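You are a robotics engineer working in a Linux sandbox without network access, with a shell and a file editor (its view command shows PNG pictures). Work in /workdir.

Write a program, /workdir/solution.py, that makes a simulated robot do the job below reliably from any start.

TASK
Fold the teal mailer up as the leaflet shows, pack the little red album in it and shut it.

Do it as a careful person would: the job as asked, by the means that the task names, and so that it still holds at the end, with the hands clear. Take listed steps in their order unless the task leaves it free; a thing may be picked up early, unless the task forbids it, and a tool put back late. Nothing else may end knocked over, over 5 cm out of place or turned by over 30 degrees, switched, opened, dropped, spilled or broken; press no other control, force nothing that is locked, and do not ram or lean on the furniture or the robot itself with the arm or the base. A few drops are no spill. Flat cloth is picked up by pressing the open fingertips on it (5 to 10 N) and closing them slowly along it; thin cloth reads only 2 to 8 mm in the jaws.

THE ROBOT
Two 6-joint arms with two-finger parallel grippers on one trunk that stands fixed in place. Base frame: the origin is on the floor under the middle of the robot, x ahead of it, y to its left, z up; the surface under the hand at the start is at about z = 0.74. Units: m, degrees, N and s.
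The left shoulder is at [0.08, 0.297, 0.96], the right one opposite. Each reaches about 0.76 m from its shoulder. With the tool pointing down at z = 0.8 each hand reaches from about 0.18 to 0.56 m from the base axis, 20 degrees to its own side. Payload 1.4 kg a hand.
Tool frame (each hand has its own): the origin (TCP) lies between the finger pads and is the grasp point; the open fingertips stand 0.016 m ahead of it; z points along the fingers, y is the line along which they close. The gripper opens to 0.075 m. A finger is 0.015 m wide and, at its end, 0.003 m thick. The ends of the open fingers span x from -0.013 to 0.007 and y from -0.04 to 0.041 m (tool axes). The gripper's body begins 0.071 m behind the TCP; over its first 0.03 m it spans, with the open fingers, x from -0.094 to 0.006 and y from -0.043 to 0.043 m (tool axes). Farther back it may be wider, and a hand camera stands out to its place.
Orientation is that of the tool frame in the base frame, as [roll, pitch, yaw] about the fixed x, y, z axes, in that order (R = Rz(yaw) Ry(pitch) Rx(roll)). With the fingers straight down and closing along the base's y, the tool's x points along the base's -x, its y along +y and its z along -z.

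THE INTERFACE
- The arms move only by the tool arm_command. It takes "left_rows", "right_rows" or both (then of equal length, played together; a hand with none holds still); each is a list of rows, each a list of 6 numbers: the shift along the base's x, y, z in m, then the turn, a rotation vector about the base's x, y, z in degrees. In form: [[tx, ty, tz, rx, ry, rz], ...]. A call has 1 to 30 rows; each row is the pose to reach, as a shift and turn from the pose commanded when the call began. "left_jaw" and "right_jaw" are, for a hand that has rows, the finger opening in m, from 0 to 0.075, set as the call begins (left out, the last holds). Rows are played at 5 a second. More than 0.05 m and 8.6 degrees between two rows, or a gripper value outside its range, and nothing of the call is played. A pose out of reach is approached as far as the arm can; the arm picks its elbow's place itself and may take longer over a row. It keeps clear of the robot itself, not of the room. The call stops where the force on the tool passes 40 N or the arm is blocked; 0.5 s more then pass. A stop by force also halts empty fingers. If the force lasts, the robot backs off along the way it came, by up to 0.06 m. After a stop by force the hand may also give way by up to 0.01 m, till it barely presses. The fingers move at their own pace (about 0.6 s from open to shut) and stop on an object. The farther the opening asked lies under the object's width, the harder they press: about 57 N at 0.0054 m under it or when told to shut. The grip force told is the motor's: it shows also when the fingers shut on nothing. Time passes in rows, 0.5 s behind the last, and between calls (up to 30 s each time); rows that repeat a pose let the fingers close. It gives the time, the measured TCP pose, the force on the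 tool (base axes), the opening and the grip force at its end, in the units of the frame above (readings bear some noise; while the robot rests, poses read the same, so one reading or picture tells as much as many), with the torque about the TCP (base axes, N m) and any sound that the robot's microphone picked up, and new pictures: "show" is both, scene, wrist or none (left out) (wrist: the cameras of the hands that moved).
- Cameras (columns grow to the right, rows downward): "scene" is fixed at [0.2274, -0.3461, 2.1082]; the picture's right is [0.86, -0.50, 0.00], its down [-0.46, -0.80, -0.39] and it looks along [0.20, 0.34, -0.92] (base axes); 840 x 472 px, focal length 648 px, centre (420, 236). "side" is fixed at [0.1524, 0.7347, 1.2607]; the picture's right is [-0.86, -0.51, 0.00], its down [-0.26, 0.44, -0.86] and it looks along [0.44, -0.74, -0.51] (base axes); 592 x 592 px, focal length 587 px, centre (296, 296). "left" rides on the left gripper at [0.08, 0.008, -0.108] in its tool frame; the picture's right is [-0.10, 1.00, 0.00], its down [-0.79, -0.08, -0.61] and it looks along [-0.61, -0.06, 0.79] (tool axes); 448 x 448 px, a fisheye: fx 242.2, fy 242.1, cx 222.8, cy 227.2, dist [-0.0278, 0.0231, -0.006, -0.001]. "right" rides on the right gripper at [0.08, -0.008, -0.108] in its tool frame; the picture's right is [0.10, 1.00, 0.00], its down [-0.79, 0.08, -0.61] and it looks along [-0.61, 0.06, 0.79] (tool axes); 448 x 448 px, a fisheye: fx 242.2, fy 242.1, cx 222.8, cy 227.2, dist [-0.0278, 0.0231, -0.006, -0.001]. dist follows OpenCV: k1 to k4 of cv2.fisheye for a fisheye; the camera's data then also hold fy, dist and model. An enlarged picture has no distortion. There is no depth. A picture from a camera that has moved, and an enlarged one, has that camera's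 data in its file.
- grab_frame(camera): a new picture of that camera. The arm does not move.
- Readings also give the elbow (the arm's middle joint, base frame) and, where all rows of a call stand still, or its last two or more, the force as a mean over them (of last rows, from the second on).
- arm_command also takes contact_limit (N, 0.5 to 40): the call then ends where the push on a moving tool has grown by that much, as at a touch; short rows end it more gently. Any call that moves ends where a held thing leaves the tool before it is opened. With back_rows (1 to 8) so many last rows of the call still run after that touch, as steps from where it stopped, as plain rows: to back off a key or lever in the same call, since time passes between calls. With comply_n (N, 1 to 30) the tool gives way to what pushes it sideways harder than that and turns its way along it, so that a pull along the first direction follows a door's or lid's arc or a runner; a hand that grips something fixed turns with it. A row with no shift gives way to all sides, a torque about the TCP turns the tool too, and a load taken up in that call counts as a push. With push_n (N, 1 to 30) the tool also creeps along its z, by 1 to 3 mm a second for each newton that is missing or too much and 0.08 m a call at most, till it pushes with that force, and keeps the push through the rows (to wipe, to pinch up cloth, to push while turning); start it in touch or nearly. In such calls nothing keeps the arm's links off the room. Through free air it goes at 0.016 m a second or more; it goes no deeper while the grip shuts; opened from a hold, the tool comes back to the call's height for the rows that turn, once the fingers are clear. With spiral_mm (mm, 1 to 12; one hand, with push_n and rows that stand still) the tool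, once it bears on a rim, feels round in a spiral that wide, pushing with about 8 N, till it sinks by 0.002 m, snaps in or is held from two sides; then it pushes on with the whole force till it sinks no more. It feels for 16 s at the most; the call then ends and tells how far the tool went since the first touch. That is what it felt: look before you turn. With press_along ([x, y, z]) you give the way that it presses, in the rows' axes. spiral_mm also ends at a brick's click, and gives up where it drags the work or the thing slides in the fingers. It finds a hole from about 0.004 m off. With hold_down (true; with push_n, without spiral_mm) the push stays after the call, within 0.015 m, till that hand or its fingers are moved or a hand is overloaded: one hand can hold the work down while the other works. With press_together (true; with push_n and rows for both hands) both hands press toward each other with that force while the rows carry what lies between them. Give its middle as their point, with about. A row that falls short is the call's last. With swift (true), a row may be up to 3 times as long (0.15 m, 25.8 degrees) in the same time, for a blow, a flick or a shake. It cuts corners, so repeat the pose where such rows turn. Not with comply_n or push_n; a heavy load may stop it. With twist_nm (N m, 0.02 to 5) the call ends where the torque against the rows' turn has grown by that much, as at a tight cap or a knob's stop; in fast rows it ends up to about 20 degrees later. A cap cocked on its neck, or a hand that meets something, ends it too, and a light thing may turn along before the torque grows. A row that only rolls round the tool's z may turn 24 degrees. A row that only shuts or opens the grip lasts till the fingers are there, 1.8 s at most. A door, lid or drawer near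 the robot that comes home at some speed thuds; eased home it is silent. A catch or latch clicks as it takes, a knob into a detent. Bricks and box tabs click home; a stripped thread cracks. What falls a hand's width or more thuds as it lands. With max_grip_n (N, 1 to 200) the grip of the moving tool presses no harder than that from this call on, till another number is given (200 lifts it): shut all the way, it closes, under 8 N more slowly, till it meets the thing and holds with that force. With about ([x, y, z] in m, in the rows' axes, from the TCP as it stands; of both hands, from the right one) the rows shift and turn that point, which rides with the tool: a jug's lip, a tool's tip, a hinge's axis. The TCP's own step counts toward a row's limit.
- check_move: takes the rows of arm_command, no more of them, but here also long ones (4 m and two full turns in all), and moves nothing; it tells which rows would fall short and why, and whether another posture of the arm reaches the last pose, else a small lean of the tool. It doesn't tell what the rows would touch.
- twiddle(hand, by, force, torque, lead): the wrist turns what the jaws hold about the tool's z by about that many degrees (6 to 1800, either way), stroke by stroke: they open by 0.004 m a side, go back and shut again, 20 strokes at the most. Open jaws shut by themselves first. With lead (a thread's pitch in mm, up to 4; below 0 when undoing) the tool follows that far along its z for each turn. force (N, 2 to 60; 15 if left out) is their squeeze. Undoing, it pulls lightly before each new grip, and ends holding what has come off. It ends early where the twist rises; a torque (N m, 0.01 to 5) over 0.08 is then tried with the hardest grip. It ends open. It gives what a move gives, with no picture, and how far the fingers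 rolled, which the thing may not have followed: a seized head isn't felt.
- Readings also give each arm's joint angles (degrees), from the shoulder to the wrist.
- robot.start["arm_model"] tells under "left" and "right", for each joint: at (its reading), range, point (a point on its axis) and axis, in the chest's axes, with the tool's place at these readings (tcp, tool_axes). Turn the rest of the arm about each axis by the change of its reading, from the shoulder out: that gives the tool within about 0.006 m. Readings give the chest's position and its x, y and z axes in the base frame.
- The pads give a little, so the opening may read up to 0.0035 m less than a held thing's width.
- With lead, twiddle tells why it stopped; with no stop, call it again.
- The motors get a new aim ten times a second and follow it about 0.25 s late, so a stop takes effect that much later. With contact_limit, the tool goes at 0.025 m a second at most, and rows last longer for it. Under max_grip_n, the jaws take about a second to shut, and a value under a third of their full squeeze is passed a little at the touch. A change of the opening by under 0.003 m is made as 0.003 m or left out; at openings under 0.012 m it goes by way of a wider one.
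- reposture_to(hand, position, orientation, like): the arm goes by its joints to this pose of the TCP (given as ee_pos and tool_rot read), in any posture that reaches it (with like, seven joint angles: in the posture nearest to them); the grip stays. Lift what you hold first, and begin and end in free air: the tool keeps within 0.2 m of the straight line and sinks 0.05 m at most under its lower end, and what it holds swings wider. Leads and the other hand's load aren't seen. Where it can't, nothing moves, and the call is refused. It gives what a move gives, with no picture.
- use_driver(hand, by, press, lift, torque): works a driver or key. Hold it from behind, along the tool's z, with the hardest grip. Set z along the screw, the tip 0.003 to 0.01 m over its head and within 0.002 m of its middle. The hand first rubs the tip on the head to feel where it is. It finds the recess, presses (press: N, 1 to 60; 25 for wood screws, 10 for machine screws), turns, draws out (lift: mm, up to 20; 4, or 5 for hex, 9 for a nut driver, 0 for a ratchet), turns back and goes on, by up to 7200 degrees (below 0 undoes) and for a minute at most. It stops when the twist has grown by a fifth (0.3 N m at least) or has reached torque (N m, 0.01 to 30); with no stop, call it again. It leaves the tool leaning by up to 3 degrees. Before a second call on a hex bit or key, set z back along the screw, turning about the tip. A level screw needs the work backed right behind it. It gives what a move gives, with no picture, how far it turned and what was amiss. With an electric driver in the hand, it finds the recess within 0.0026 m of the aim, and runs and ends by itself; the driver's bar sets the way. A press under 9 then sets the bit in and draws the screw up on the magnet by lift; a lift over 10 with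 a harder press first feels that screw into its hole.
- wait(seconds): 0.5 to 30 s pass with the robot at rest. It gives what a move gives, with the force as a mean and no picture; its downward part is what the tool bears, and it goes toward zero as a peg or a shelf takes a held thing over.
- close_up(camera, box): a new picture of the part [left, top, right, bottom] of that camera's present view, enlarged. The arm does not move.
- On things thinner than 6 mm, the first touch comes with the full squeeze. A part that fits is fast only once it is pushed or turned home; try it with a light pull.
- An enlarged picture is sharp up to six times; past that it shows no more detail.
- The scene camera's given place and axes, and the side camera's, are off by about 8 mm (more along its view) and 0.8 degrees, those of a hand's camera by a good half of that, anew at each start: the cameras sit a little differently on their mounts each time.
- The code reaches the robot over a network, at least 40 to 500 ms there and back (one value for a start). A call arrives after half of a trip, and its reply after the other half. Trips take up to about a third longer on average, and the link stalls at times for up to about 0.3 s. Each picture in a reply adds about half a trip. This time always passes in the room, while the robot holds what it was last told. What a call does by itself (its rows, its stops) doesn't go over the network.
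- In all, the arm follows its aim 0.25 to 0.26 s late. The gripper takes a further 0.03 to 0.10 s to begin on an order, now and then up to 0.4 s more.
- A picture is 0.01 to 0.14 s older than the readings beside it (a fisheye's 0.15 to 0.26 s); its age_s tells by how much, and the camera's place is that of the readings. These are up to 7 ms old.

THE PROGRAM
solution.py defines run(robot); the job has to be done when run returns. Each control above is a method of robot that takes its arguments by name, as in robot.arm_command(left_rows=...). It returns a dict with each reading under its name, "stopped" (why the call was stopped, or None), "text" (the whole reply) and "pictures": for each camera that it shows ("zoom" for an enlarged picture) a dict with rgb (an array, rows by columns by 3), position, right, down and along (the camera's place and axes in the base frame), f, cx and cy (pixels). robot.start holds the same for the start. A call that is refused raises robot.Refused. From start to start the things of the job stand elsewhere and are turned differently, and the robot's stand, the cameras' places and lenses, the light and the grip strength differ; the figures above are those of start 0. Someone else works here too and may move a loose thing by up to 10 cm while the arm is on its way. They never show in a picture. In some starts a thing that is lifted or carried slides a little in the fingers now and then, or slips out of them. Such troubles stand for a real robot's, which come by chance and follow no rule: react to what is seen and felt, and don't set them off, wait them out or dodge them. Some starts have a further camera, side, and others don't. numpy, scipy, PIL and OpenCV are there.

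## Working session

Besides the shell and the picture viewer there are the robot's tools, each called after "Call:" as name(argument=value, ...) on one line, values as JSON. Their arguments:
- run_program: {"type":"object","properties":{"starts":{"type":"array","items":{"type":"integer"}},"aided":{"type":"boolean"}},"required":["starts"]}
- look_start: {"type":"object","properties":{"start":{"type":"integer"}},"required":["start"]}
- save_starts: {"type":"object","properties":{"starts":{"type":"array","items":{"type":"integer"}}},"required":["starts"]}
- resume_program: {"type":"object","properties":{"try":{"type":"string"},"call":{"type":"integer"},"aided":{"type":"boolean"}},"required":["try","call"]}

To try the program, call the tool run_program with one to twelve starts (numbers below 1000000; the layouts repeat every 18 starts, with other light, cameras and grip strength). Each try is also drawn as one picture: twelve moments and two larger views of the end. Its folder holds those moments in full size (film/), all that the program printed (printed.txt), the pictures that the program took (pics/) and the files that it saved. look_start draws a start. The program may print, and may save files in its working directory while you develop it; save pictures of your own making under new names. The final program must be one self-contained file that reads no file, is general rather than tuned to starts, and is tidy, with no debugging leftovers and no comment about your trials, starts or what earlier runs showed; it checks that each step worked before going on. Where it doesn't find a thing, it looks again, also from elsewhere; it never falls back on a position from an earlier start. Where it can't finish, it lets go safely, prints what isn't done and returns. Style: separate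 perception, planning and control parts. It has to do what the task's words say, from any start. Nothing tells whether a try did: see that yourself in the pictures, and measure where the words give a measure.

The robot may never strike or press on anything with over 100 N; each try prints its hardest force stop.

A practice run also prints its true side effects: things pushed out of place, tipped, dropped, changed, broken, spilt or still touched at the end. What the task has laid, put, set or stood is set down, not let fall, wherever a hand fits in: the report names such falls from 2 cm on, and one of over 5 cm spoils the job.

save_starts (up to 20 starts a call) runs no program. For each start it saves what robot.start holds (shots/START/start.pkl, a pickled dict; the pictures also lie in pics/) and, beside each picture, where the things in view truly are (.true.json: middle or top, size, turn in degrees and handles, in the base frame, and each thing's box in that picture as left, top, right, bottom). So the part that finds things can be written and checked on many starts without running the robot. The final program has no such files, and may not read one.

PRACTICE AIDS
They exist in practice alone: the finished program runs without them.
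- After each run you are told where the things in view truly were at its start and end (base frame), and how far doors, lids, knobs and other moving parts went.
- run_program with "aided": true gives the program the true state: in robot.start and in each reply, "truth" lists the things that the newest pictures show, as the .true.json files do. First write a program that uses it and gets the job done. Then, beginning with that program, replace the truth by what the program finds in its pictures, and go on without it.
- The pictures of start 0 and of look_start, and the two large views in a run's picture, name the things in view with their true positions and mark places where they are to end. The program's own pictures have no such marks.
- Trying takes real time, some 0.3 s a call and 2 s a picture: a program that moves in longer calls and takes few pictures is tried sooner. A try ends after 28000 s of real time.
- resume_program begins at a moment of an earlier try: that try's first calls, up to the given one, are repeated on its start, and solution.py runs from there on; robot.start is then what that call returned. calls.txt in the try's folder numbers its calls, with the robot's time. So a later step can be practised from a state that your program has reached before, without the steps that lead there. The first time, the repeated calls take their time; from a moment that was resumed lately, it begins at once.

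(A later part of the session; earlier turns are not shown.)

```bash
cd /workdir; wc -l src/*.py dev/*.py; cat src/i_shut.py src/j_run.py
```

```text
    77 src/a_math.py
   146 src/b_mailer.py
   113 src/c_arm.py
   331 src/d_see.py
   152 src/e_plan.py
   180 src/f_control.py
   224 src/g_job.py
   323 src/h_fold.py
   308 src/i_shut.py
    61 src/j_run.py
    66 dev/dry.py
     6 dev/ed.py
    12 dev/f.py
    97 dev/harness.py
    18 dev/mont.py
    20 dev/n.py
    14 dev/probe2.py
    18 dev/probe_fit.py
    12 dev/t1.py
    12 dev/t2.py
     8 dev/t3.py
  2198 total
from h_fold import *

ALBUM_PICKING = vec(500, -130, TABLE + ALBUM_SIZE[2])
WING_GRIPS = {hand: Pinch(f"{hand} wing", SIDE[hand] * 110, 192.3, -90 - 42 * SIDE[hand], SIDE[hand]) for hand in HANDS}
TUCK_GRIP = Pinch("tuck", 50, 256.7, -112, 1)
LID_CREASE = vec(0, 59, 54.8)


def set_mailer_aside(bench):
    goal = placed(bench.box, 390, 90, -89)
    if bench.grips or norm(bench.box.origin - goal.origin) > 25 or abs(bench.box["yaw"] - goal["yaw"]) > 8:
        hold_left_wall(bench)
        bench.carry(bench.toward(goal), pressing(2))
        bench.let_go("left", 30)
        bench.lift_off("left", 60)
        bench.rest("left")
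        bench.look(x=8, y=8, yaw=4)


def album_grasp(album, box, height):
    """Jaws across the album's width, with the wrist on the side where it has more room."""
    def pose(heading, z):
        R = tool(12, heading + 180, heading)
        return Pose(vec(*album.centre[:2], TABLE + z) - R @ TIP, R)

    def room(heading):
        low = pose(heading, 7)
        return min(freedom("right", low, 75), cKDTree(box.cloud()).query(hand_points(low, 75))[0].min())

    return pose(max((album.yaw + 90, album.yaw - 90), key=room), height)


def pick_album(bench):
    hands, hand = bench.hands, "right"
    bench.find_album([hand])
    for _ in range(4):
        slide_album(bench, ALBUM_PICKING)
        bench.travel(hand, album_grasp(bench.album, bench.box, 70), jaw=75, settle=True)
        album = bench.find_album([hand])
        above = album_grasp(album, bench.box, 35)
        if norm(above.p - hands[hand].aim.p) < 40 and norm(turn_of(above.R @ hands[hand].aim.R.T)) < 15:
            hands.go(hand, above)
            hands.settle(hand)
            hands.go(hand, album_grasp(album, bench.box, 7), step=10)
            hands.grip({hand: 0}, max_grip_n=30)
            say('album', hand)
            require(holds_album(bench), "the album was missed")
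            return
    raise Setback("the album did not lie still")


def holds_album(bench):
    return bench.hands["right"].jaw == 0 and abs(bench.hands["right"].opening - ALBUM_SIZE[0]) < 5


def place_album(bench):
    """The hand leans back from the upright lid, so the album is set down by its front edge first."""
    hands, hand = bench.hands, "right"
    x, y, height = bench.fingertip(hand)

    def holding(x, y, up, force=ZERO):
        return at(bench.box.level(), (x, y, height + up), turn(12 * EX) @ tool(12, 180, 0), force=force)

    hands.go(hand, [shifted(hands[hand].aim, 14 * EZ), holding(x, y, 18)], swing=8)
    bench.confirm()
    hands.go(hand, [holding(205, 55, 18), holding(165, 5, 74), holding(5, 5, 74), holding(5, 5, 22)], step=25, hold=0)
    hands.go(hand, [holding(5, 5, 8), holding(5, 5, 8, -3 * EZ)], step=8)
    say('down', hand)
    require(holds_album(bench), "the album slipped out of the fingers")
    hands.go(hand, holding(5, 5, 7), 66, hold=3, max_grip_n=200)
    hands.go(hand, drawn_back(hands[hand].aim, 80), hold=0)


def album_is_packed(bench):
    """Look into the mailer from above."""
    bench.travel("right", at(bench.box.level(), (40, -20, 130), turn(12 * EX) @ tool(12, 180, 0)), jaw=66)
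    box = bench.look(x=10, y=10, yaw=6)
    album = find_album([bench.eyes.wrist("right")], TABLE + CARD)
    note('   album in box', album and (box.own(album.centre).round(), wrap(album.yaw - box["yaw"] - 90, 180)))
    return album is not None and (np.abs(box.own(album.centre)[:2]) < (35, 25)).all()


def pack_album(bench):
    """Carry the album over; if that fails with it still in the fingers, it is put back."""
    hands = bench.hands
    if bench.album is None and album_is_packed(bench):
        return
    pick_album(bench)
    grasp, bench.album = hands["right"].aim, None
    try:
        place_album(bench)
    except Setback:
        if holds_album(bench):
            pose = hands["right"].aim._replace(force=ZERO)
            height = (TABLE + 100 - pose.p[2]) * EZ if norm(pose.p - grasp.p) > 40 else ZERO
            hands.go("right", [shifted(pose, height), shifted(grasp, (pose.p[2] - grasp.p[2]) * EZ + height), grasp], step=15)
        raise
    require(album_is_packed(bench), "the album is not in the mailer")


def winged(box, angle, **angles):
    return box.but({"left wing": angle, "right wing": angle}, **angles)


def fold_wings(bench):
    """Take both wings, turn them in, and lower the lid until they stand between the side walls."""
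    hands = bench.hands
    for hand in HANDS:
        bench.travel(hand, drawn_back(WING_GRIPS[hand].pose(bench.box), 70), jaw=50)
    bench.confirm()
    hands.move({hand: WING_GRIPS[hand].pose(bench.box) for hand in HANDS}, step=15)
    hands.settle(*HANDS)
    bench.close_on(WING_GRIPS)
    bench.look()
    grips()
    bench.carry(bench.toward(winged(placed(bench.box, 462, 0, -90, back=89, lid=0), 0)), step=12)
    box = bench.look(x=8, y=8, yaw=4).level()
    grips()
    bench.carry([winged(box, wing, lid=lid) for wing, lid in ((20, 0), (40, 3), (60, 7), (80, 11), (90, 16))], swing=7)
    peek('twisted')
    bench.carry([winged(box, wing, lid=lid) for wing, lid in ((94, 23), (96, 31), (96, 38))], swing=4)
    peek('swung')
    bench.carry([winged(bench.box, 92)])
    bench.look(lid=6, z=3, pitch=4)
    grips()


def lower_lid(bench):
    """Change over to the tuck flap, and bend the lid down so that it stays half shut."""
    hands = bench.hands
    bench.release("right", 36)
    bench.look(lid=6, z=3, pitch=4, roll=3, yaw=4)
    bench.travel("right", drawn_back(TUCK_GRIP.pose(bench.box), 45), jaw=50, settle=True)
    bench.look()
    hands.go("right", TUCK_GRIP.pose(bench.box), step=12)
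    bench.close_on({"right": TUCK_GRIP})
    hands.go("right", TUCK_GRIP.pose(bench.box, -2.5 * EZ))
    bench.release("left", 36, 55)
    bench.travel("left", at(bench.box.level(), (-170, 30, 110), tool(42, -5, -165)))
    box = bench.look(x=8, y=8, yaw=4, lid=6, pitch=4).level()
    grips()
    with suppress(Halt):
        bench.carry([box.but(lid=lid, tuck=tuck) for lid, tuck in ((46, -3), (58, -15), (70, -15), (82, -20))], pressing(2.5), step=12, hold=15)
    peek('lid down')
    bench.carry([box.but(lid=62, tuck=-10)] + [placed(box, 462 - 55 * t, 5 * t, -90 + 32 * t, lid=52, tuck=-5) for t in (0.1, 0.4, 0.7, 1)], pressing(1))
    bench.release("right", 40, 50)
    bench.box = bench.box.but(lid=47, tuck=0)
    bench.look(x=10, y=10, yaw=6, lid=8, tuck=6)


def along(angle):
    """Direction of the lid, or of the tuck flap, turned forward from upright by the angle."""
    return vec(0, -sin(angle), cos(angle))


def tuck_point(lid, tuck, distance):
    return LID_CREASE + 114.4 * along(lid) + distance * along(lid + tuck)


def backstop(box, y=65, z=47, force=0):
    """The left fingertips behind the back wall."""
    return at(box, (0, y, z), tool(54, -28, -170), force=(0, -force, -0.35 * force))


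def push_against_backstop(bench, poses, jaws=(), share=0.7, **options):
    box = bench.box.level()
    stops = [backstop(box, force=share * max(0, pose.force @ box.axes[:, 1])) for pose in poses]
    with suppress(Halt):
        bench.hands.move({"right": poses, "left": stops}, jaws, step=8, **options)


def ready_backstop(bench):
    box = bench.box.level()
    if norm(bench.hands["left"].aim.p - backstop(box).p) > 25:
        bench.travel("left", backstop(box, 85), jaw=0)
    return box


def on_lid(box, lid, push=0, off=0):
    inward = along(lid + 90)
    R = turn(np.interp(lid, (30, 70), (-15, 10)) * EX) @ tool(0, 0, 0)
    return at(box, LID_CREASE + 95 * along(lid) - (off + CARD / 2) * inward, R, force=push * inward)


def lean_lid(bench):
    """Bring a lid that has risen down to half shut."""
    box = bench.box.level()
    if box["lid"] < 44:
        bench.travel("right", on_lid(box, box["lid"], off=25), jaw=0, settle=True)
        bench.hands.go("right", [on_lid(box, box["lid"]), on_lid(box, 48, 0.5), on_lid(box, 58, 0.5), on_lid(box, 56, off=30)], step=6)
        bench.box = box.but(lid=55)
        bench.look(x=10, y=10, yaw=6, lid=8)


def tuck_is_in(box):
    return box["lid"] > 66 and tuck_point(box["lid"], box["tuck"], 46.3)[1] > -60


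def bend_tuck(bench):
    """Bend the tuck flap over the front wall, then buckle it under the lid, with the fingers' sloping edges."""
    hands, edge = bench.hands, vec(-23, 0, -4)

    def wedge(lid, tuck, slope, along_lid=0, across=0, up=0):
        point = tuck_point(lid, tuck, 46.3)
        force = along_lid * unit(LID_CREASE - point) + across * along(lid + tuck + 90)
        return at(bench.box.level(), point + up * along(90 - slope), tool(37 - slope, 90, -90), edge, force)

    lid = bench.box["lid"]
    if bench.box["tuck"] > 40:
        return
    ready_backstop(bench)
    bench.travel("right", wedge(lid, 0, 45, up=25), jaw=20)
    hands.settle(*HANDS)
    lid = bench.confirm()["lid"]
    hands.go("left", backstop(bench.box.level()), step=10)
    hands["right"].contact = edge
    for leg in (((lid, 0, 45), (lid + 5, 0, 45, 3, 1), (70, 0, 45, 4, 2), (88, 0, 48, 5, 3)), ((87, 15, 48, 6, 5), (87, 35, 42, 6, 6)),
                ((80, 30, 40, 7, 1), (70, 33, 38, 9)), ((60, 45, 36, 10),), ((57, 75, 28, 10),)):
        push_against_backstop(bench, [wedge(*stage) for stage in leg])
        say('wedge', 'right', edge); say('stop', 'left'); peek('wedge')
    push_against_backstop(bench, [wedge(57, 70, 28, 4), wedge(57, 50, 28), wedge(57, 50, 28, up=25)])
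    hands["right"].contact = TIP
    bench.box = bench.box.but(lid=62, tuck=48)
    bench.look(unless=[dict(lid=55, tuck=10)], x=8, y=8, yaw=6, lid=10, tuck=15)
    require(bench.box["tuck"] > 33, "the tuck flap's crease did not give")


def overfold_tuck(bench):
    """Push the tuck flap's edge round with a finger pad, then squeeze the fold between the jaws."""
    hands, box = bench.hands, bench.box.level()

    def on_edge(lid, tuck, lean, opening, push=0, off=0):
        point = tuck_point(lid, tuck, 46.3)
        return at(box, point - off * EY, turn(lean * EX) @ tool(0, 0, 0), pad(opening) - 9 * EZ, push * unit(LID_CREASE - point))

    if box["tuck"] > 68:
        return
    lean_lid(bench)
    box = ready_backstop(bench)
    bench.travel("right", shifted(on_edge(box["lid"], box["tuck"], 15, 75, off=12), 25 * EZ), jaw=75, settle=True)
    box = bench.confirm().level()
    hands.go("left", backstop(box), step=10)
    lid, tuck = box["lid"], box["tuck"]
    hands.go("right", on_edge(lid, tuck, 15, 75, off=10), step=10)
    hands.settle("right")
    for stage in ((lid, tuck, 15, 75, 1.5), (57, 72, 18, 75, 3.5), (56, 100, 24, 75, 4.3), (58, 118, 26, 60, 3.5), (59, 130, 30, 46, 1),
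                  (59, 146, 38, 31, 0), (59, 125, 30, 70, 0)):
        pose, opening = on_edge(*stage), stage[3]
        push_against_backstop(bench, [pose], {"right": opening})
        note('   want', np.round(stage[:2])); say('astride', 'right', pad(opening)); say('stop', 'left'); peek('astride')
    hands.go("right", shifted(drawn_back(hands["right"].aim, 20), 30 * EZ), step=8)
    bench.box = box.but(lid=50, tuck=77)
    bench.look(unless=[dict(lid=60, tuck=48), dict(lid=33, tuck=77)], x=8, y=8, yaw=6, lid=8, tuck=12)
    require(bench.box["tuck"] > 62, "the tuck flap did not stay folded")


def enter_tuck(bench):
    """With one fingertip on the tuck flap and one on the lid, guide the flap in behind the front wall."""
    hands, box, lean = bench.hands, bench.box.level(), 26

    def on_flap(lid, tuck, opening, push=0, down=0, off=0, reach=33):
        inward = along(lid + tuck + 90)
        point = tuck_point(lid, tuck, reach) - (off + CARD / 2) * inward
        return at(box, point, turn(lean * EX) @ tool(0, 0, 0), pad(opening), push * inward + down * along(lid + 90))

    def on_both(lid, tuck, opening, *forces):
        return on_flap(lid, tuck, opening, *forces, reach=opening * sin(lean + 90 - lid) / sin(tuck) - 2)

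    if tuck_is_in(box):
        return
    lean_lid(bench)
    box = ready_backstop(bench)
    bench.travel("right", shifted(on_flap(box["lid"], box["tuck"], 56, off=16), 20 * EZ), jaw=56, settle=True)
    box = bench.confirm().level()
    lid, tuck = box["lid"], box["tuck"]
    hands.move({"left": backstop(box), "right": on_flap(lid, tuck, 56, off=14)}, step=10)
    hands.settle("right")
    push_against_backstop(bench, [on_flap(lid, tuck, 46)], {"right": 46})
    push_against_backstop(bench, [on_flap(55, 95, 46, 2.3), on_flap(55, 112, 46, 3.2)])
    say('flap', 'right', pad(46)); say('stop', 'left'); peek('astride')
    correction = ZERO
    for lid, tuck in ((58, 115), (63, 115), (68, 114), (72, 112), (75, 110), (75, 110)):
        pose = on_both(lid, tuck, 38, 2.2, 1.8)
        push_against_backstop(bench, [shifted(pose, correction)], {"right": 38})
        error = (hands["right"].pose.p - pose.p) @ box.axes - (bench.fingertip("left")[1] - 64) * EY
        correction = np.clip(correction - 0.7 * box.axes @ error, -20, 20)
        note('   want', lid, tuck, error.round()); say('astride', 'right', pad(38)); say('stop', 'left'); peek('astride')
    back = bench.fingertip("right", pad(-38))
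    push_against_backstop(bench, [at(box, back, turn(12 * EX) @ tool(0, 0, 0), pad(-58))], {"right": 58})
    say('open', 'right', pad(58)); peek('open')
    hands.go("right", shifted(hands["right"].aim, 30 * EZ), step=12)
    bench.box = box.but(lid=73, tuck=100)
    bench.look(unless=[dict(lid=68, tuck=70), dict(lid=55, tuck=77)], x=8, y=8, yaw=6, lid=6, tuck=10)
    require(tuck_is_in(bench.box), "the tuck flap did not go in behind the front wall")


def press_lid(bench):
    hands, box = bench.hands, bench.box.level()
    bench.withdraw("left")
    bench.travel("right", on_lid(box, box["lid"], off=20), jaw=0, settle=True)
    box = bench.confirm().level()
    hands.go("right", [on_lid(box, box["lid"]), on_lid(box, max(80, box["lid"]), 3), on_lid(box, 90, 5), on_lid(box, 90, 7)], step=8, hold=10)
    say('press', 'right'); peek('press')
    bench.lift_off("right", 60)
    bench.box = box.but(lid=90, tuck=90)
    bench.rest(*HANDS)
    bench.look(unless=[dict(lid=73, tuck=100), dict(lid=68, tuck=70), dict(lid=80, tuck=50)], x=8, y=8, yaw=4, lid=6, tuck=6)
    require(bench.box["lid"] > 85 and bench.box["tuck"] > 80, "the lid did not stay shut")
from i_shut import *

STAGES = [
    ("measure the arms", calibrate),
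    ("lay the blank out", lay_out, take_front_wall),
    ("crease the back wall", hold_front_wall, crease_back_wall),
    ("fold the front wall", hold_front_wall, fold_front_wall),
    ("fold the back wall", hold_front_wall, fold_back_wall),
    ("fold the left side", hold_front_wall, fold_left_ears, fold_left_wall),
    ("change hands", hold_left_wall),
    ("fold the right side", hold_left_wall, fold_right_ears, fold_right_wall),
    ("pack the album", set_mailer_aside, pack_album),
    ("fold the lid's wings in", fold_wings, lower_lid),
    ("tuck the lid in", bend_tuck, overfold_tuck, enter_tuck, press_lid),
]
ATTEMPTS = 4


def recover(bench, before, holders):
    """Take the hands away, but for one that held the mailer before and still does, and see how things stand."""
    for hand in HANDS:
        if hand not in holders or hand not in bench.grips or bench.hands[hand].opening < 1.2:
            bench.withdraw(hand)
    if before is None:
        return
    expected = bench.box
    if bench.grips:
        bench.carry([before.level()], pressing(2))
    bench.box = bench.box.level().but({name: expected[name] for name in HINGES})
    loose = [name for name in HINGES if name not in bench.locked]
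    bench.look(unless=[{name: before[name] for name in loose}], x=20, y=20, yaw=10, **dict.fromkeys(loose, 10))


def carry_out(bench, steps):
    before, holders = bench.box, set(bench.grips)
    for attempt in range(ATTEMPTS):
        try:
            if attempt:
                recover(bench, before, holders)
                mark('recover')
            for step in steps:
                step(bench)
                mark(step.__name__)
            return
        except Setback as setback:
            note('SETBACK', step.__name__, setback)
            if attempt == ATTEMPTS - 1:
                raise


def run(robot):
    bench = Bench(robot)
    for index, (_, *steps) in enumerate(STAGES):
        try:
            carry_out(bench, steps)
        except Setback as setback:
            print(f"Not done, because {setback}:", "; ".join(goal for goal, *_ in STAGES[index:]))
            break
    for hand in HANDS:
        with suppress(Setback):
            bench.withdraw(hand)
```

```bash
cd /workdir; cat src/e_plan.py src/f_control.py
```

```text
from d_see import *


def tool(lean, toward, x_heading):
    """Fingers down, then leaned so that they point toward one azimuth; the tool's x began along the other."""
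    return turn(cross(bearing(toward), EZ) * lean) @ frame(-EZ, bearing(x_heading))


def hand_tool(hand, lean, toward, x_heading):
    """As tool for the right hand, mirrored for the left."""
    return tool(lean, toward, x_heading) if hand == "right" else tool(lean, 180 - toward, 180 - x_heading)


def pad(opening):
    """The end of the finger on the tool's y side; a negative opening gives the other one."""
    return vec(-2, opening / 2, 16)


def at(box, point, R, tip=TIP, force=ZERO):
    """The pose with its tip at a point; point, orientation and force are in the mailer's frame."""
    R = box.axes @ R
    return Pose(box.origin + box.axes @ np.asarray(point, float) - R @ tip, R, box.axes @ np.asarray(force, float))


def reach_out(hand, point, lean, force=ZERO):
    """Fingertips at a point of the base frame, leaning away from the hand's shoulder."""
    out = azimuth(point - SHOULDER[hand])
    R = tool(lean, out, out + 180)
    return Pose(point - R @ TIP, R, np.asarray(force, float))


def drawn_back(pose, distance):
    return Pose(pose.p - pose.R[:, 2] * distance, pose.R)


def shifted(pose, shift):
    return Pose(pose.p + shift, pose.R, pose.force)


def above_table(pose, opening):
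    """Raised as far as is needed to keep the hand off the table."""
    return shifted(pose, max(0, TABLE + 7 - hand_points(pose, opening)[:, 2].min()) * EZ)


def rest_pose(hand):
    return reach_out(hand, vec(260, -400 * SIDE[hand], 905), 0)


class Pinch(namedtuple("Pinch", "panel x y heading flip z", defaults=[CARD / 2])):
    """A grip on a panel: place of the TCP and heading of the fingers in the flat blank; flip is the side of the tool's y."""

    def pose(self, box, force=ZERO):
        R, t = box.frames()[self.panel]
        z, y = bearing(self.heading), self.flip * EZ
        return Pose(R @ vec(self.x, self.y, self.z) + t, R @ np.array([cross(y, z), y, z]).T, box.axes @ np.asarray(force, float))

    def as_held(self, box, pose):
        R, t = box.frames()[self.panel]
        x, y, _ = (pose.p - t) @ R
        return self._replace(x=x, y=y, heading=self.heading + wrap(azimuth(pose.R[:, 2] @ R) - self.heading))


def plan_way(hand, start, goal, opening, things, other_hand, room=25.0):
    """Poses that lead through free air from start to goal, and what is left of the cost of coming near anything."""
    trees = cKDTree(things), cKDTree(other_hand)
    q0, q1, rotation = joints(hand, start), joints(hand, goal), turn_of(goal.R @ start.R.T)
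    tips = start.p + start.R @ TIP, goal.p + goal.R @ TIP

    def way(x, by_joints):
        for t in np.linspace(0, 1, 13)[1:]:
            s = np.clip((t - x[6]) / (1 - x[6] - x[7]), 0, 1)
            R = linkage(hand, q0 + (q1 - q0) * s)[0].R if by_joints and t < 1 else turn(rotation * s) @ start.R
            detour = [np.interp(t, [0, 0.25, 0.75, 1], [0, a, b, 0]) for a, b in zip(x[:3], x[3:6])]
            yield Pose(tips[0] * (1 - t) + tips[1] * t + detour - R @ TIP, R)

    def gaps(pose):
        points = hand_points(pose, opening)
        body = np.vstack([points, wrist_points(hand, pose)])
        return vec(trees[0].query(body, distance_upper_bound=room)[0].min(),
                   trees[1].query(body, distance_upper_bound=room + 15)[0].min() - 15,
                   points[:, 2].min() - TABLE + 5, trunk_gap(points), 4 * margin(hand, pose))

    def cost(x, by_joints, bound):
        total, q = (norm(x[:3]) + norm(x[3:6])) / 330, q0
        for pose in list(way(x, by_joints))[:-1]:
            before, q = q, joints(hand, pose)
            total += max(0, np.abs(q - before).max() - 25) / 5 + 10 * np.sum(np.maximum(0, 1 - gaps(pose) / room) ** 2)
            if total > bound:
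                break
        return total

    best = (1e9, None, None)
    for by_joints in (False, True):
        for up in (0, 50, 100):
            x = vec(0, 0, up, 0, 0, up, 0.1, 0.1)
            best = min(best, (cost(x, by_joints, best[0]), x, by_joints), key=lambda entry: entry[0])
    random = np.random.default_rng(0)
    for _ in range(150):
        if best[0] < 0.8:
            break
        x = best[1] + random.normal(size=8) * np.repeat([30, 0.1], [6, 2]) * (random.random(8) < 0.5)
        x[6:] = np.clip(x[6:], 0, 0.4)
        by_joints = best[2] ^ (random.random() < 0.15)
        best = min(best, (cost(x, by_joints, best[0]), x, by_joints), key=lambda entry: entry[0])
    return list(way(*best[1:])), best[0]


def freedom(hand, pose, opening=0.0, other_hand=None):
    """Millimetres of room toward the robot's body and its joint limits."""
    room = 4 * margin(hand, pose)
    if room > 0:
        points = hand_points(pose, opening)
        room = min(room, trunk_gap(points))
        if other_hand is not None:
            room = min(room, cKDTree(other_hand).query(points)[0].min() - 15)
    return room


def survey_poses(hand, box, random):
    """Endless varied poses over the work place from which the hand's camera sees the flat mailer."""
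    middle = box.origin + 50 * box.axes[:, 1]
    while True:
        R = turn(-90 * EZ) @ hand_tool(hand, random.uniform(0, 60), random.uniform(60, 260), random.uniform(-180, 180))
        tip = random.uniform([280, -110 - 40 * SIDE[hand], TABLE + 60], [500, 190 - 40 * SIDE[hand], TABLE + 150])
        pose = Pose(tip - R @ TIP, R)
        sight = middle - pose.p - R @ vec(80, 0, -108)
        if unit(sight) @ R @ vec(-0.61, 0, 0.79) > 0.8 and norm(sight) > 200 and freedom(hand, pose, 75) > 40:
            points = hand_points(pose, 75)
            if points[:, 2].min() > TABLE + 50 and points[:, 0].max() < 560:
                yield pose


def drag_plan(box, goal):
    """A spot on the flat blank and a lean for each hand's fingertips, and the mailer's states on the way."""
    steps = int(max(norm(goal.origin - box.origin) / 20, abs(goal["yaw"] - box["yaw"]) / 8)) + 1
    states = [box.toward(goal, share) for share in np.linspace(0, 1, steps + 1)]

    def room(choice):
        least = 40
        for state in states[:-1:2] + states[-1:]:
            left, right = (reach_out(hand, state.origin + state.axes @ spot, lean) for hand, (spot, lean) in zip(HANDS, choice))
            least = min(least, freedom("left", left), freedom("right", right, 0, hand_points(left, 0)))
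        return least

    lefts = [(vec(x, y, CARD), lean) for x, y in ((-125, 0), (-110, 85), (-50, 150)) for lean in (20, 5)]
    rights = [(vec(x, y, CARD), lean) for x, y in ((120, 0), (165, 10)) for lean in (20, 35)]
    return dict(zip(HANDS, max(((a, b) for a in lefts for b in rights), key=room))), states


def least_lean(hand, points):
    """The smallest lean with which the fingertips reach all the points."""
    return max(range(10, 80, 5), key=lambda lean: min(10, *(margin(hand, reach_out(hand, p, lean)) for p in points)))
from e_plan import *

FRICTION = vec(0.2, 1.25, 0.8, 0.6, 0.7, 0.55)
STIFFNESS = vec(80, 80, 80, 10, 10, 10) * 1000 * np.pi / 180


class Arm:
    """What is known of one arm. aim is the true pose that is wanted; command is what the motors were told for it."""

    def __init__(self, hand, reply):
        self.hand, self.errors = hand, ArmErrors(hand, ArmErrors.USUAL)
        self.travel, self.trim, self.contact = np.zeros(6), np.zeros(6), TIP
        self.read(reply)
        self.jaw = self.opening
        self.forget_command()

    def read(self, reply):
        R = Rotation.from_euler("xyz", reply[f"{self.hand}_tool_rot"], degrees=True).as_matrix()
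        self.reading = Pose(1000 * np.array(reply[f"{self.hand}_ee_pos"], float), R)
        self.opening = 1000 * reply[f"{self.hand}_grip_width"]
        self.posture = [float(angle) for angle in reply[f"{self.hand}_joint angles"]]

    @property
    def pose(self):
        return self.errors.true_pose(self.reading, self.travel)

    def forget_command(self):
        self.command, self.aim, self.trim = self.reading, self.pose, np.zeros(6)

    def joint_error(self):
        return self.errors.read_joints(self.pose) - self.errors.read_joints(self.aim)

    def commands(self, aims):
        """Lead each aim by the joints' friction, and by their give under the force that is to be exerted."""
        before, last, commands = self.errors.read_joints(self.aim), self.command, []
        for aim in aims:
            q = self.errors.read_joints(aim)
            self.travel = np.where(np.abs(q - before) > 0.02, np.sign(q - before), self.travel)
            _, points, axes = linkage(self.hand, q)
            give = np.cross(axes, aim.p + aim.R @ self.contact - points) @ aim.force / STIFFNESS
            led = q + (FRICTION + BACKLASH) * self.travel + give + self.trim
            p, R, _ = linkage(self.hand, np.clip(led, LIMITS[:, 0] - [0, 0, 4, 0, 0, 0], LIMITS[:, 1]))[0]
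            shift, rotation = p - last.p, turn_of(R @ last.R.T)
            last = Pose(last.p + shift * min(1, 48 / (norm(shift) + 1e-9)), turn(rotation * min(1, 8.4 / (norm(rotation) + 1e-9))) @ last.R)
            commands.append(last)
            before = q
        return commands


class Hands:
    """Moves both arms through true poses."""

    def __init__(self, robot):
        self.robot, self.heard = robot, ""
        self.arms = {hand: Arm(hand, robot.start) for hand in HANDS}

    def __getitem__(self, hand):
        return self.arms[hand]

    def take(self, reply):
        for arm in self.arms.values():
            arm.read(reply)
        self.heard += str(reply.get("heard") or "")
        return reply

    def wait(self, seconds):
        self.take(self.robot.wait(seconds=seconds))

    def move(self, ways, jaws=(), step=25, swing=6, rows=1, hold=2, **options):
        """ways gives a pose or a list of poses for each hand; each leg takes at least so many rows."""
        jaws = dict(jaws)
        ways = {**{hand: self[hand].aim for hand in jaws}, **ways}
        ways = {hand: [self[hand].aim] + ([way] if isinstance(way, Pose) else list(way)) for hand, way in ways.items()}
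        aims = {hand: [] for hand in ways}
        for i in range(1, max(map(len, ways.values()))):
            legs = {hand: (way[min(i - 1, len(way) - 1)], way[min(i, len(way) - 1)]) for hand, way in ways.items()}
            n = int(np.ceil(max(max(norm(b.p - a.p) / step, norm(turn_of(b.R @ a.R.T)) / swing, norm(b.force - a.force) / 3, rows)
                                for a, b in legs.values()) - 1e-6))
            for hand, (a, b) in legs.items():
                rotation = turn_of(b.R @ a.R.T)
                aims[hand] += [Pose(a.p + (b.p - a.p) * t, turn(rotation * t) @ a.R, a.force + (b.force - a.force) * t)
                               for t in np.arange(1, n + 1) / n]
        aims = {hand: way + way[-1:] * hold for hand, way in aims.items()}
        for first in range(0, max(map(len, aims.values())), 30):
            self.play({hand: way[first:first + 30] for hand, way in aims.items()}, jaws, options)

    def play(self, aims, jaws, options):
        arguments, commands = dict(options), {hand: self[hand].commands(way) for hand, way in aims.items()}
        for hand, way in commands.items():
            start = self[hand].command
            arguments[f"{hand}_rows"] = [np.r_[(pose.p - start.p) / 1000, turn_of(pose.R @ start.R.T)].tolist() for pose in way]
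            if hand in jaws:
                self[hand].jaw = jaws[hand]
                arguments[f"{hand}_jaw"] = jaws[hand] / 1000
        try:
            reply = self.take(self.robot.arm_command(**arguments))
        except self.robot.Refused as refusal:
            raise Setback(f"a move was refused: {refusal}") from refusal
        if reason := reply["stopped"]:
            for arm in self.arms.values():
                arm.forget_command()
            raise (Halt if "held thing" in reason or "blocked" in reason else Setback)(reason)
        short = {hand: int(row) for hand, row in re.findall(r"(left|right) hand out of reach[^:]*: row (\d+)", reply["text"])}
        last = min(short.values(), default=0) - 1
        for hand in aims:
            self[hand].command, self[hand].aim = commands[hand][last], aims[hand][last]
        for hand in short:
            self.anchor(hand)
        if short:
            raise Halt(f"the {' and '.join(short)} hand fell short")

    def anchor(self, hand):
        """After a move that fell short, make the commanded pose the present one."""
        arm = self[hand]
        angles = Rotation.from_matrix(arm.reading.R).as_euler("xyz", degrees=True).tolist()
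        with suppress(self.robot.Refused):
            self.take(self.robot.reposture_to(hand=hand, position=(arm.reading.p / 1000).tolist(), orientation=angles, like=arm.posture))
        arm.forget_command()

    def go(self, hand, way, jaw=None, **options):
        self.move({hand: way}, {} if jaw is None else {hand: jaw}, **options)

    def grip(self, jaws, **options):
        self.move({}, jaws, hold=4, **options)

    def settle(self, *hands, tolerance=2.0):
        """Take out what is left of the error, in free air."""
        for _ in range(3):
            off = [self[h] for h in hands if norm(self[h].pose.p - self[h].aim.p) > tolerance
                   or norm(turn_of(self[h].pose.R @ self[h].aim.R.T)) > 1.5]
            if not off:
                return
            for arm in off:
                error = arm.joint_error()
                large = np.abs(error) > 0.15
                arm.travel = np.where(large, -np.sign(error), arm.travel)
                arm.trim = np.clip(arm.trim - 0.7 * error * large, -1.5, 1.5)
            self.move({arm.hand: arm.aim for arm in off})


class Eyes:
    """Takes pictures and corrects their cameras' places."""

    def __init__(self, robot, hands):
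        self.robot, self.hands = robot, hands
        self.fixed = {name: View(picture) for name, picture in robot.start["pictures"].items() if name in ("scene", "side")}
        self.offsets = {name: np.zeros(6) for name in self.fixed}

    def snap(self, camera):
        return View(self.robot.grab_frame(camera=camera)["pictures"][camera])

    def wrist(self, hand):
        view, arm = self.snap(hand), self.hands[hand]
        view.position, view.axes = arm.errors.true_camera(view.position, view.axes, arm.reading, arm.travel)
        return view

    def enlarged(self, camera, points, border=45):
        """A fixed camera's picture of the part of its view that holds the points, or of all of it."""
        whole = self.fixed[camera]
        pixels, edge = whole.project(points), border * whole.density(points.mean(0))
        box = np.clip([pixels.min(0) - edge, pixels.max(0) + edge], 0, whole.size[::-1]).astype(int)
        if (box[1] - box[0]).min() < 30:
            view = self.snap(camera)
        else:
            view = View(self.robot.close_up(camera=camera, box=box.ravel().tolist())["pictures"]["zoom"])
        view.move(self.offsets[camera])
        return view

    def align(self, camera, box):
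        """Correct a fixed camera's place by the flat mailer; tells whether it saw enough of it."""
        self.offsets[camera] = np.zeros(6)
        fit = fit_edges([self.enlarged(camera, box.cloud())], box, {}, (10, 1), (35, 25, 15, 8, 5, 3, 3))
        self.offsets[camera] = fit.offsets[0]
        return fit.agreeing > 100

    def views(self, box, hands=HANDS, border=45):
        views = [self.enlarged(camera, box.cloud(), border) for camera in self.fixed] + [self.wrist(hand) for hand in hands]
        for view in views:
            view.scale = max(view.density(box.origin), 1.2)
        return views
```

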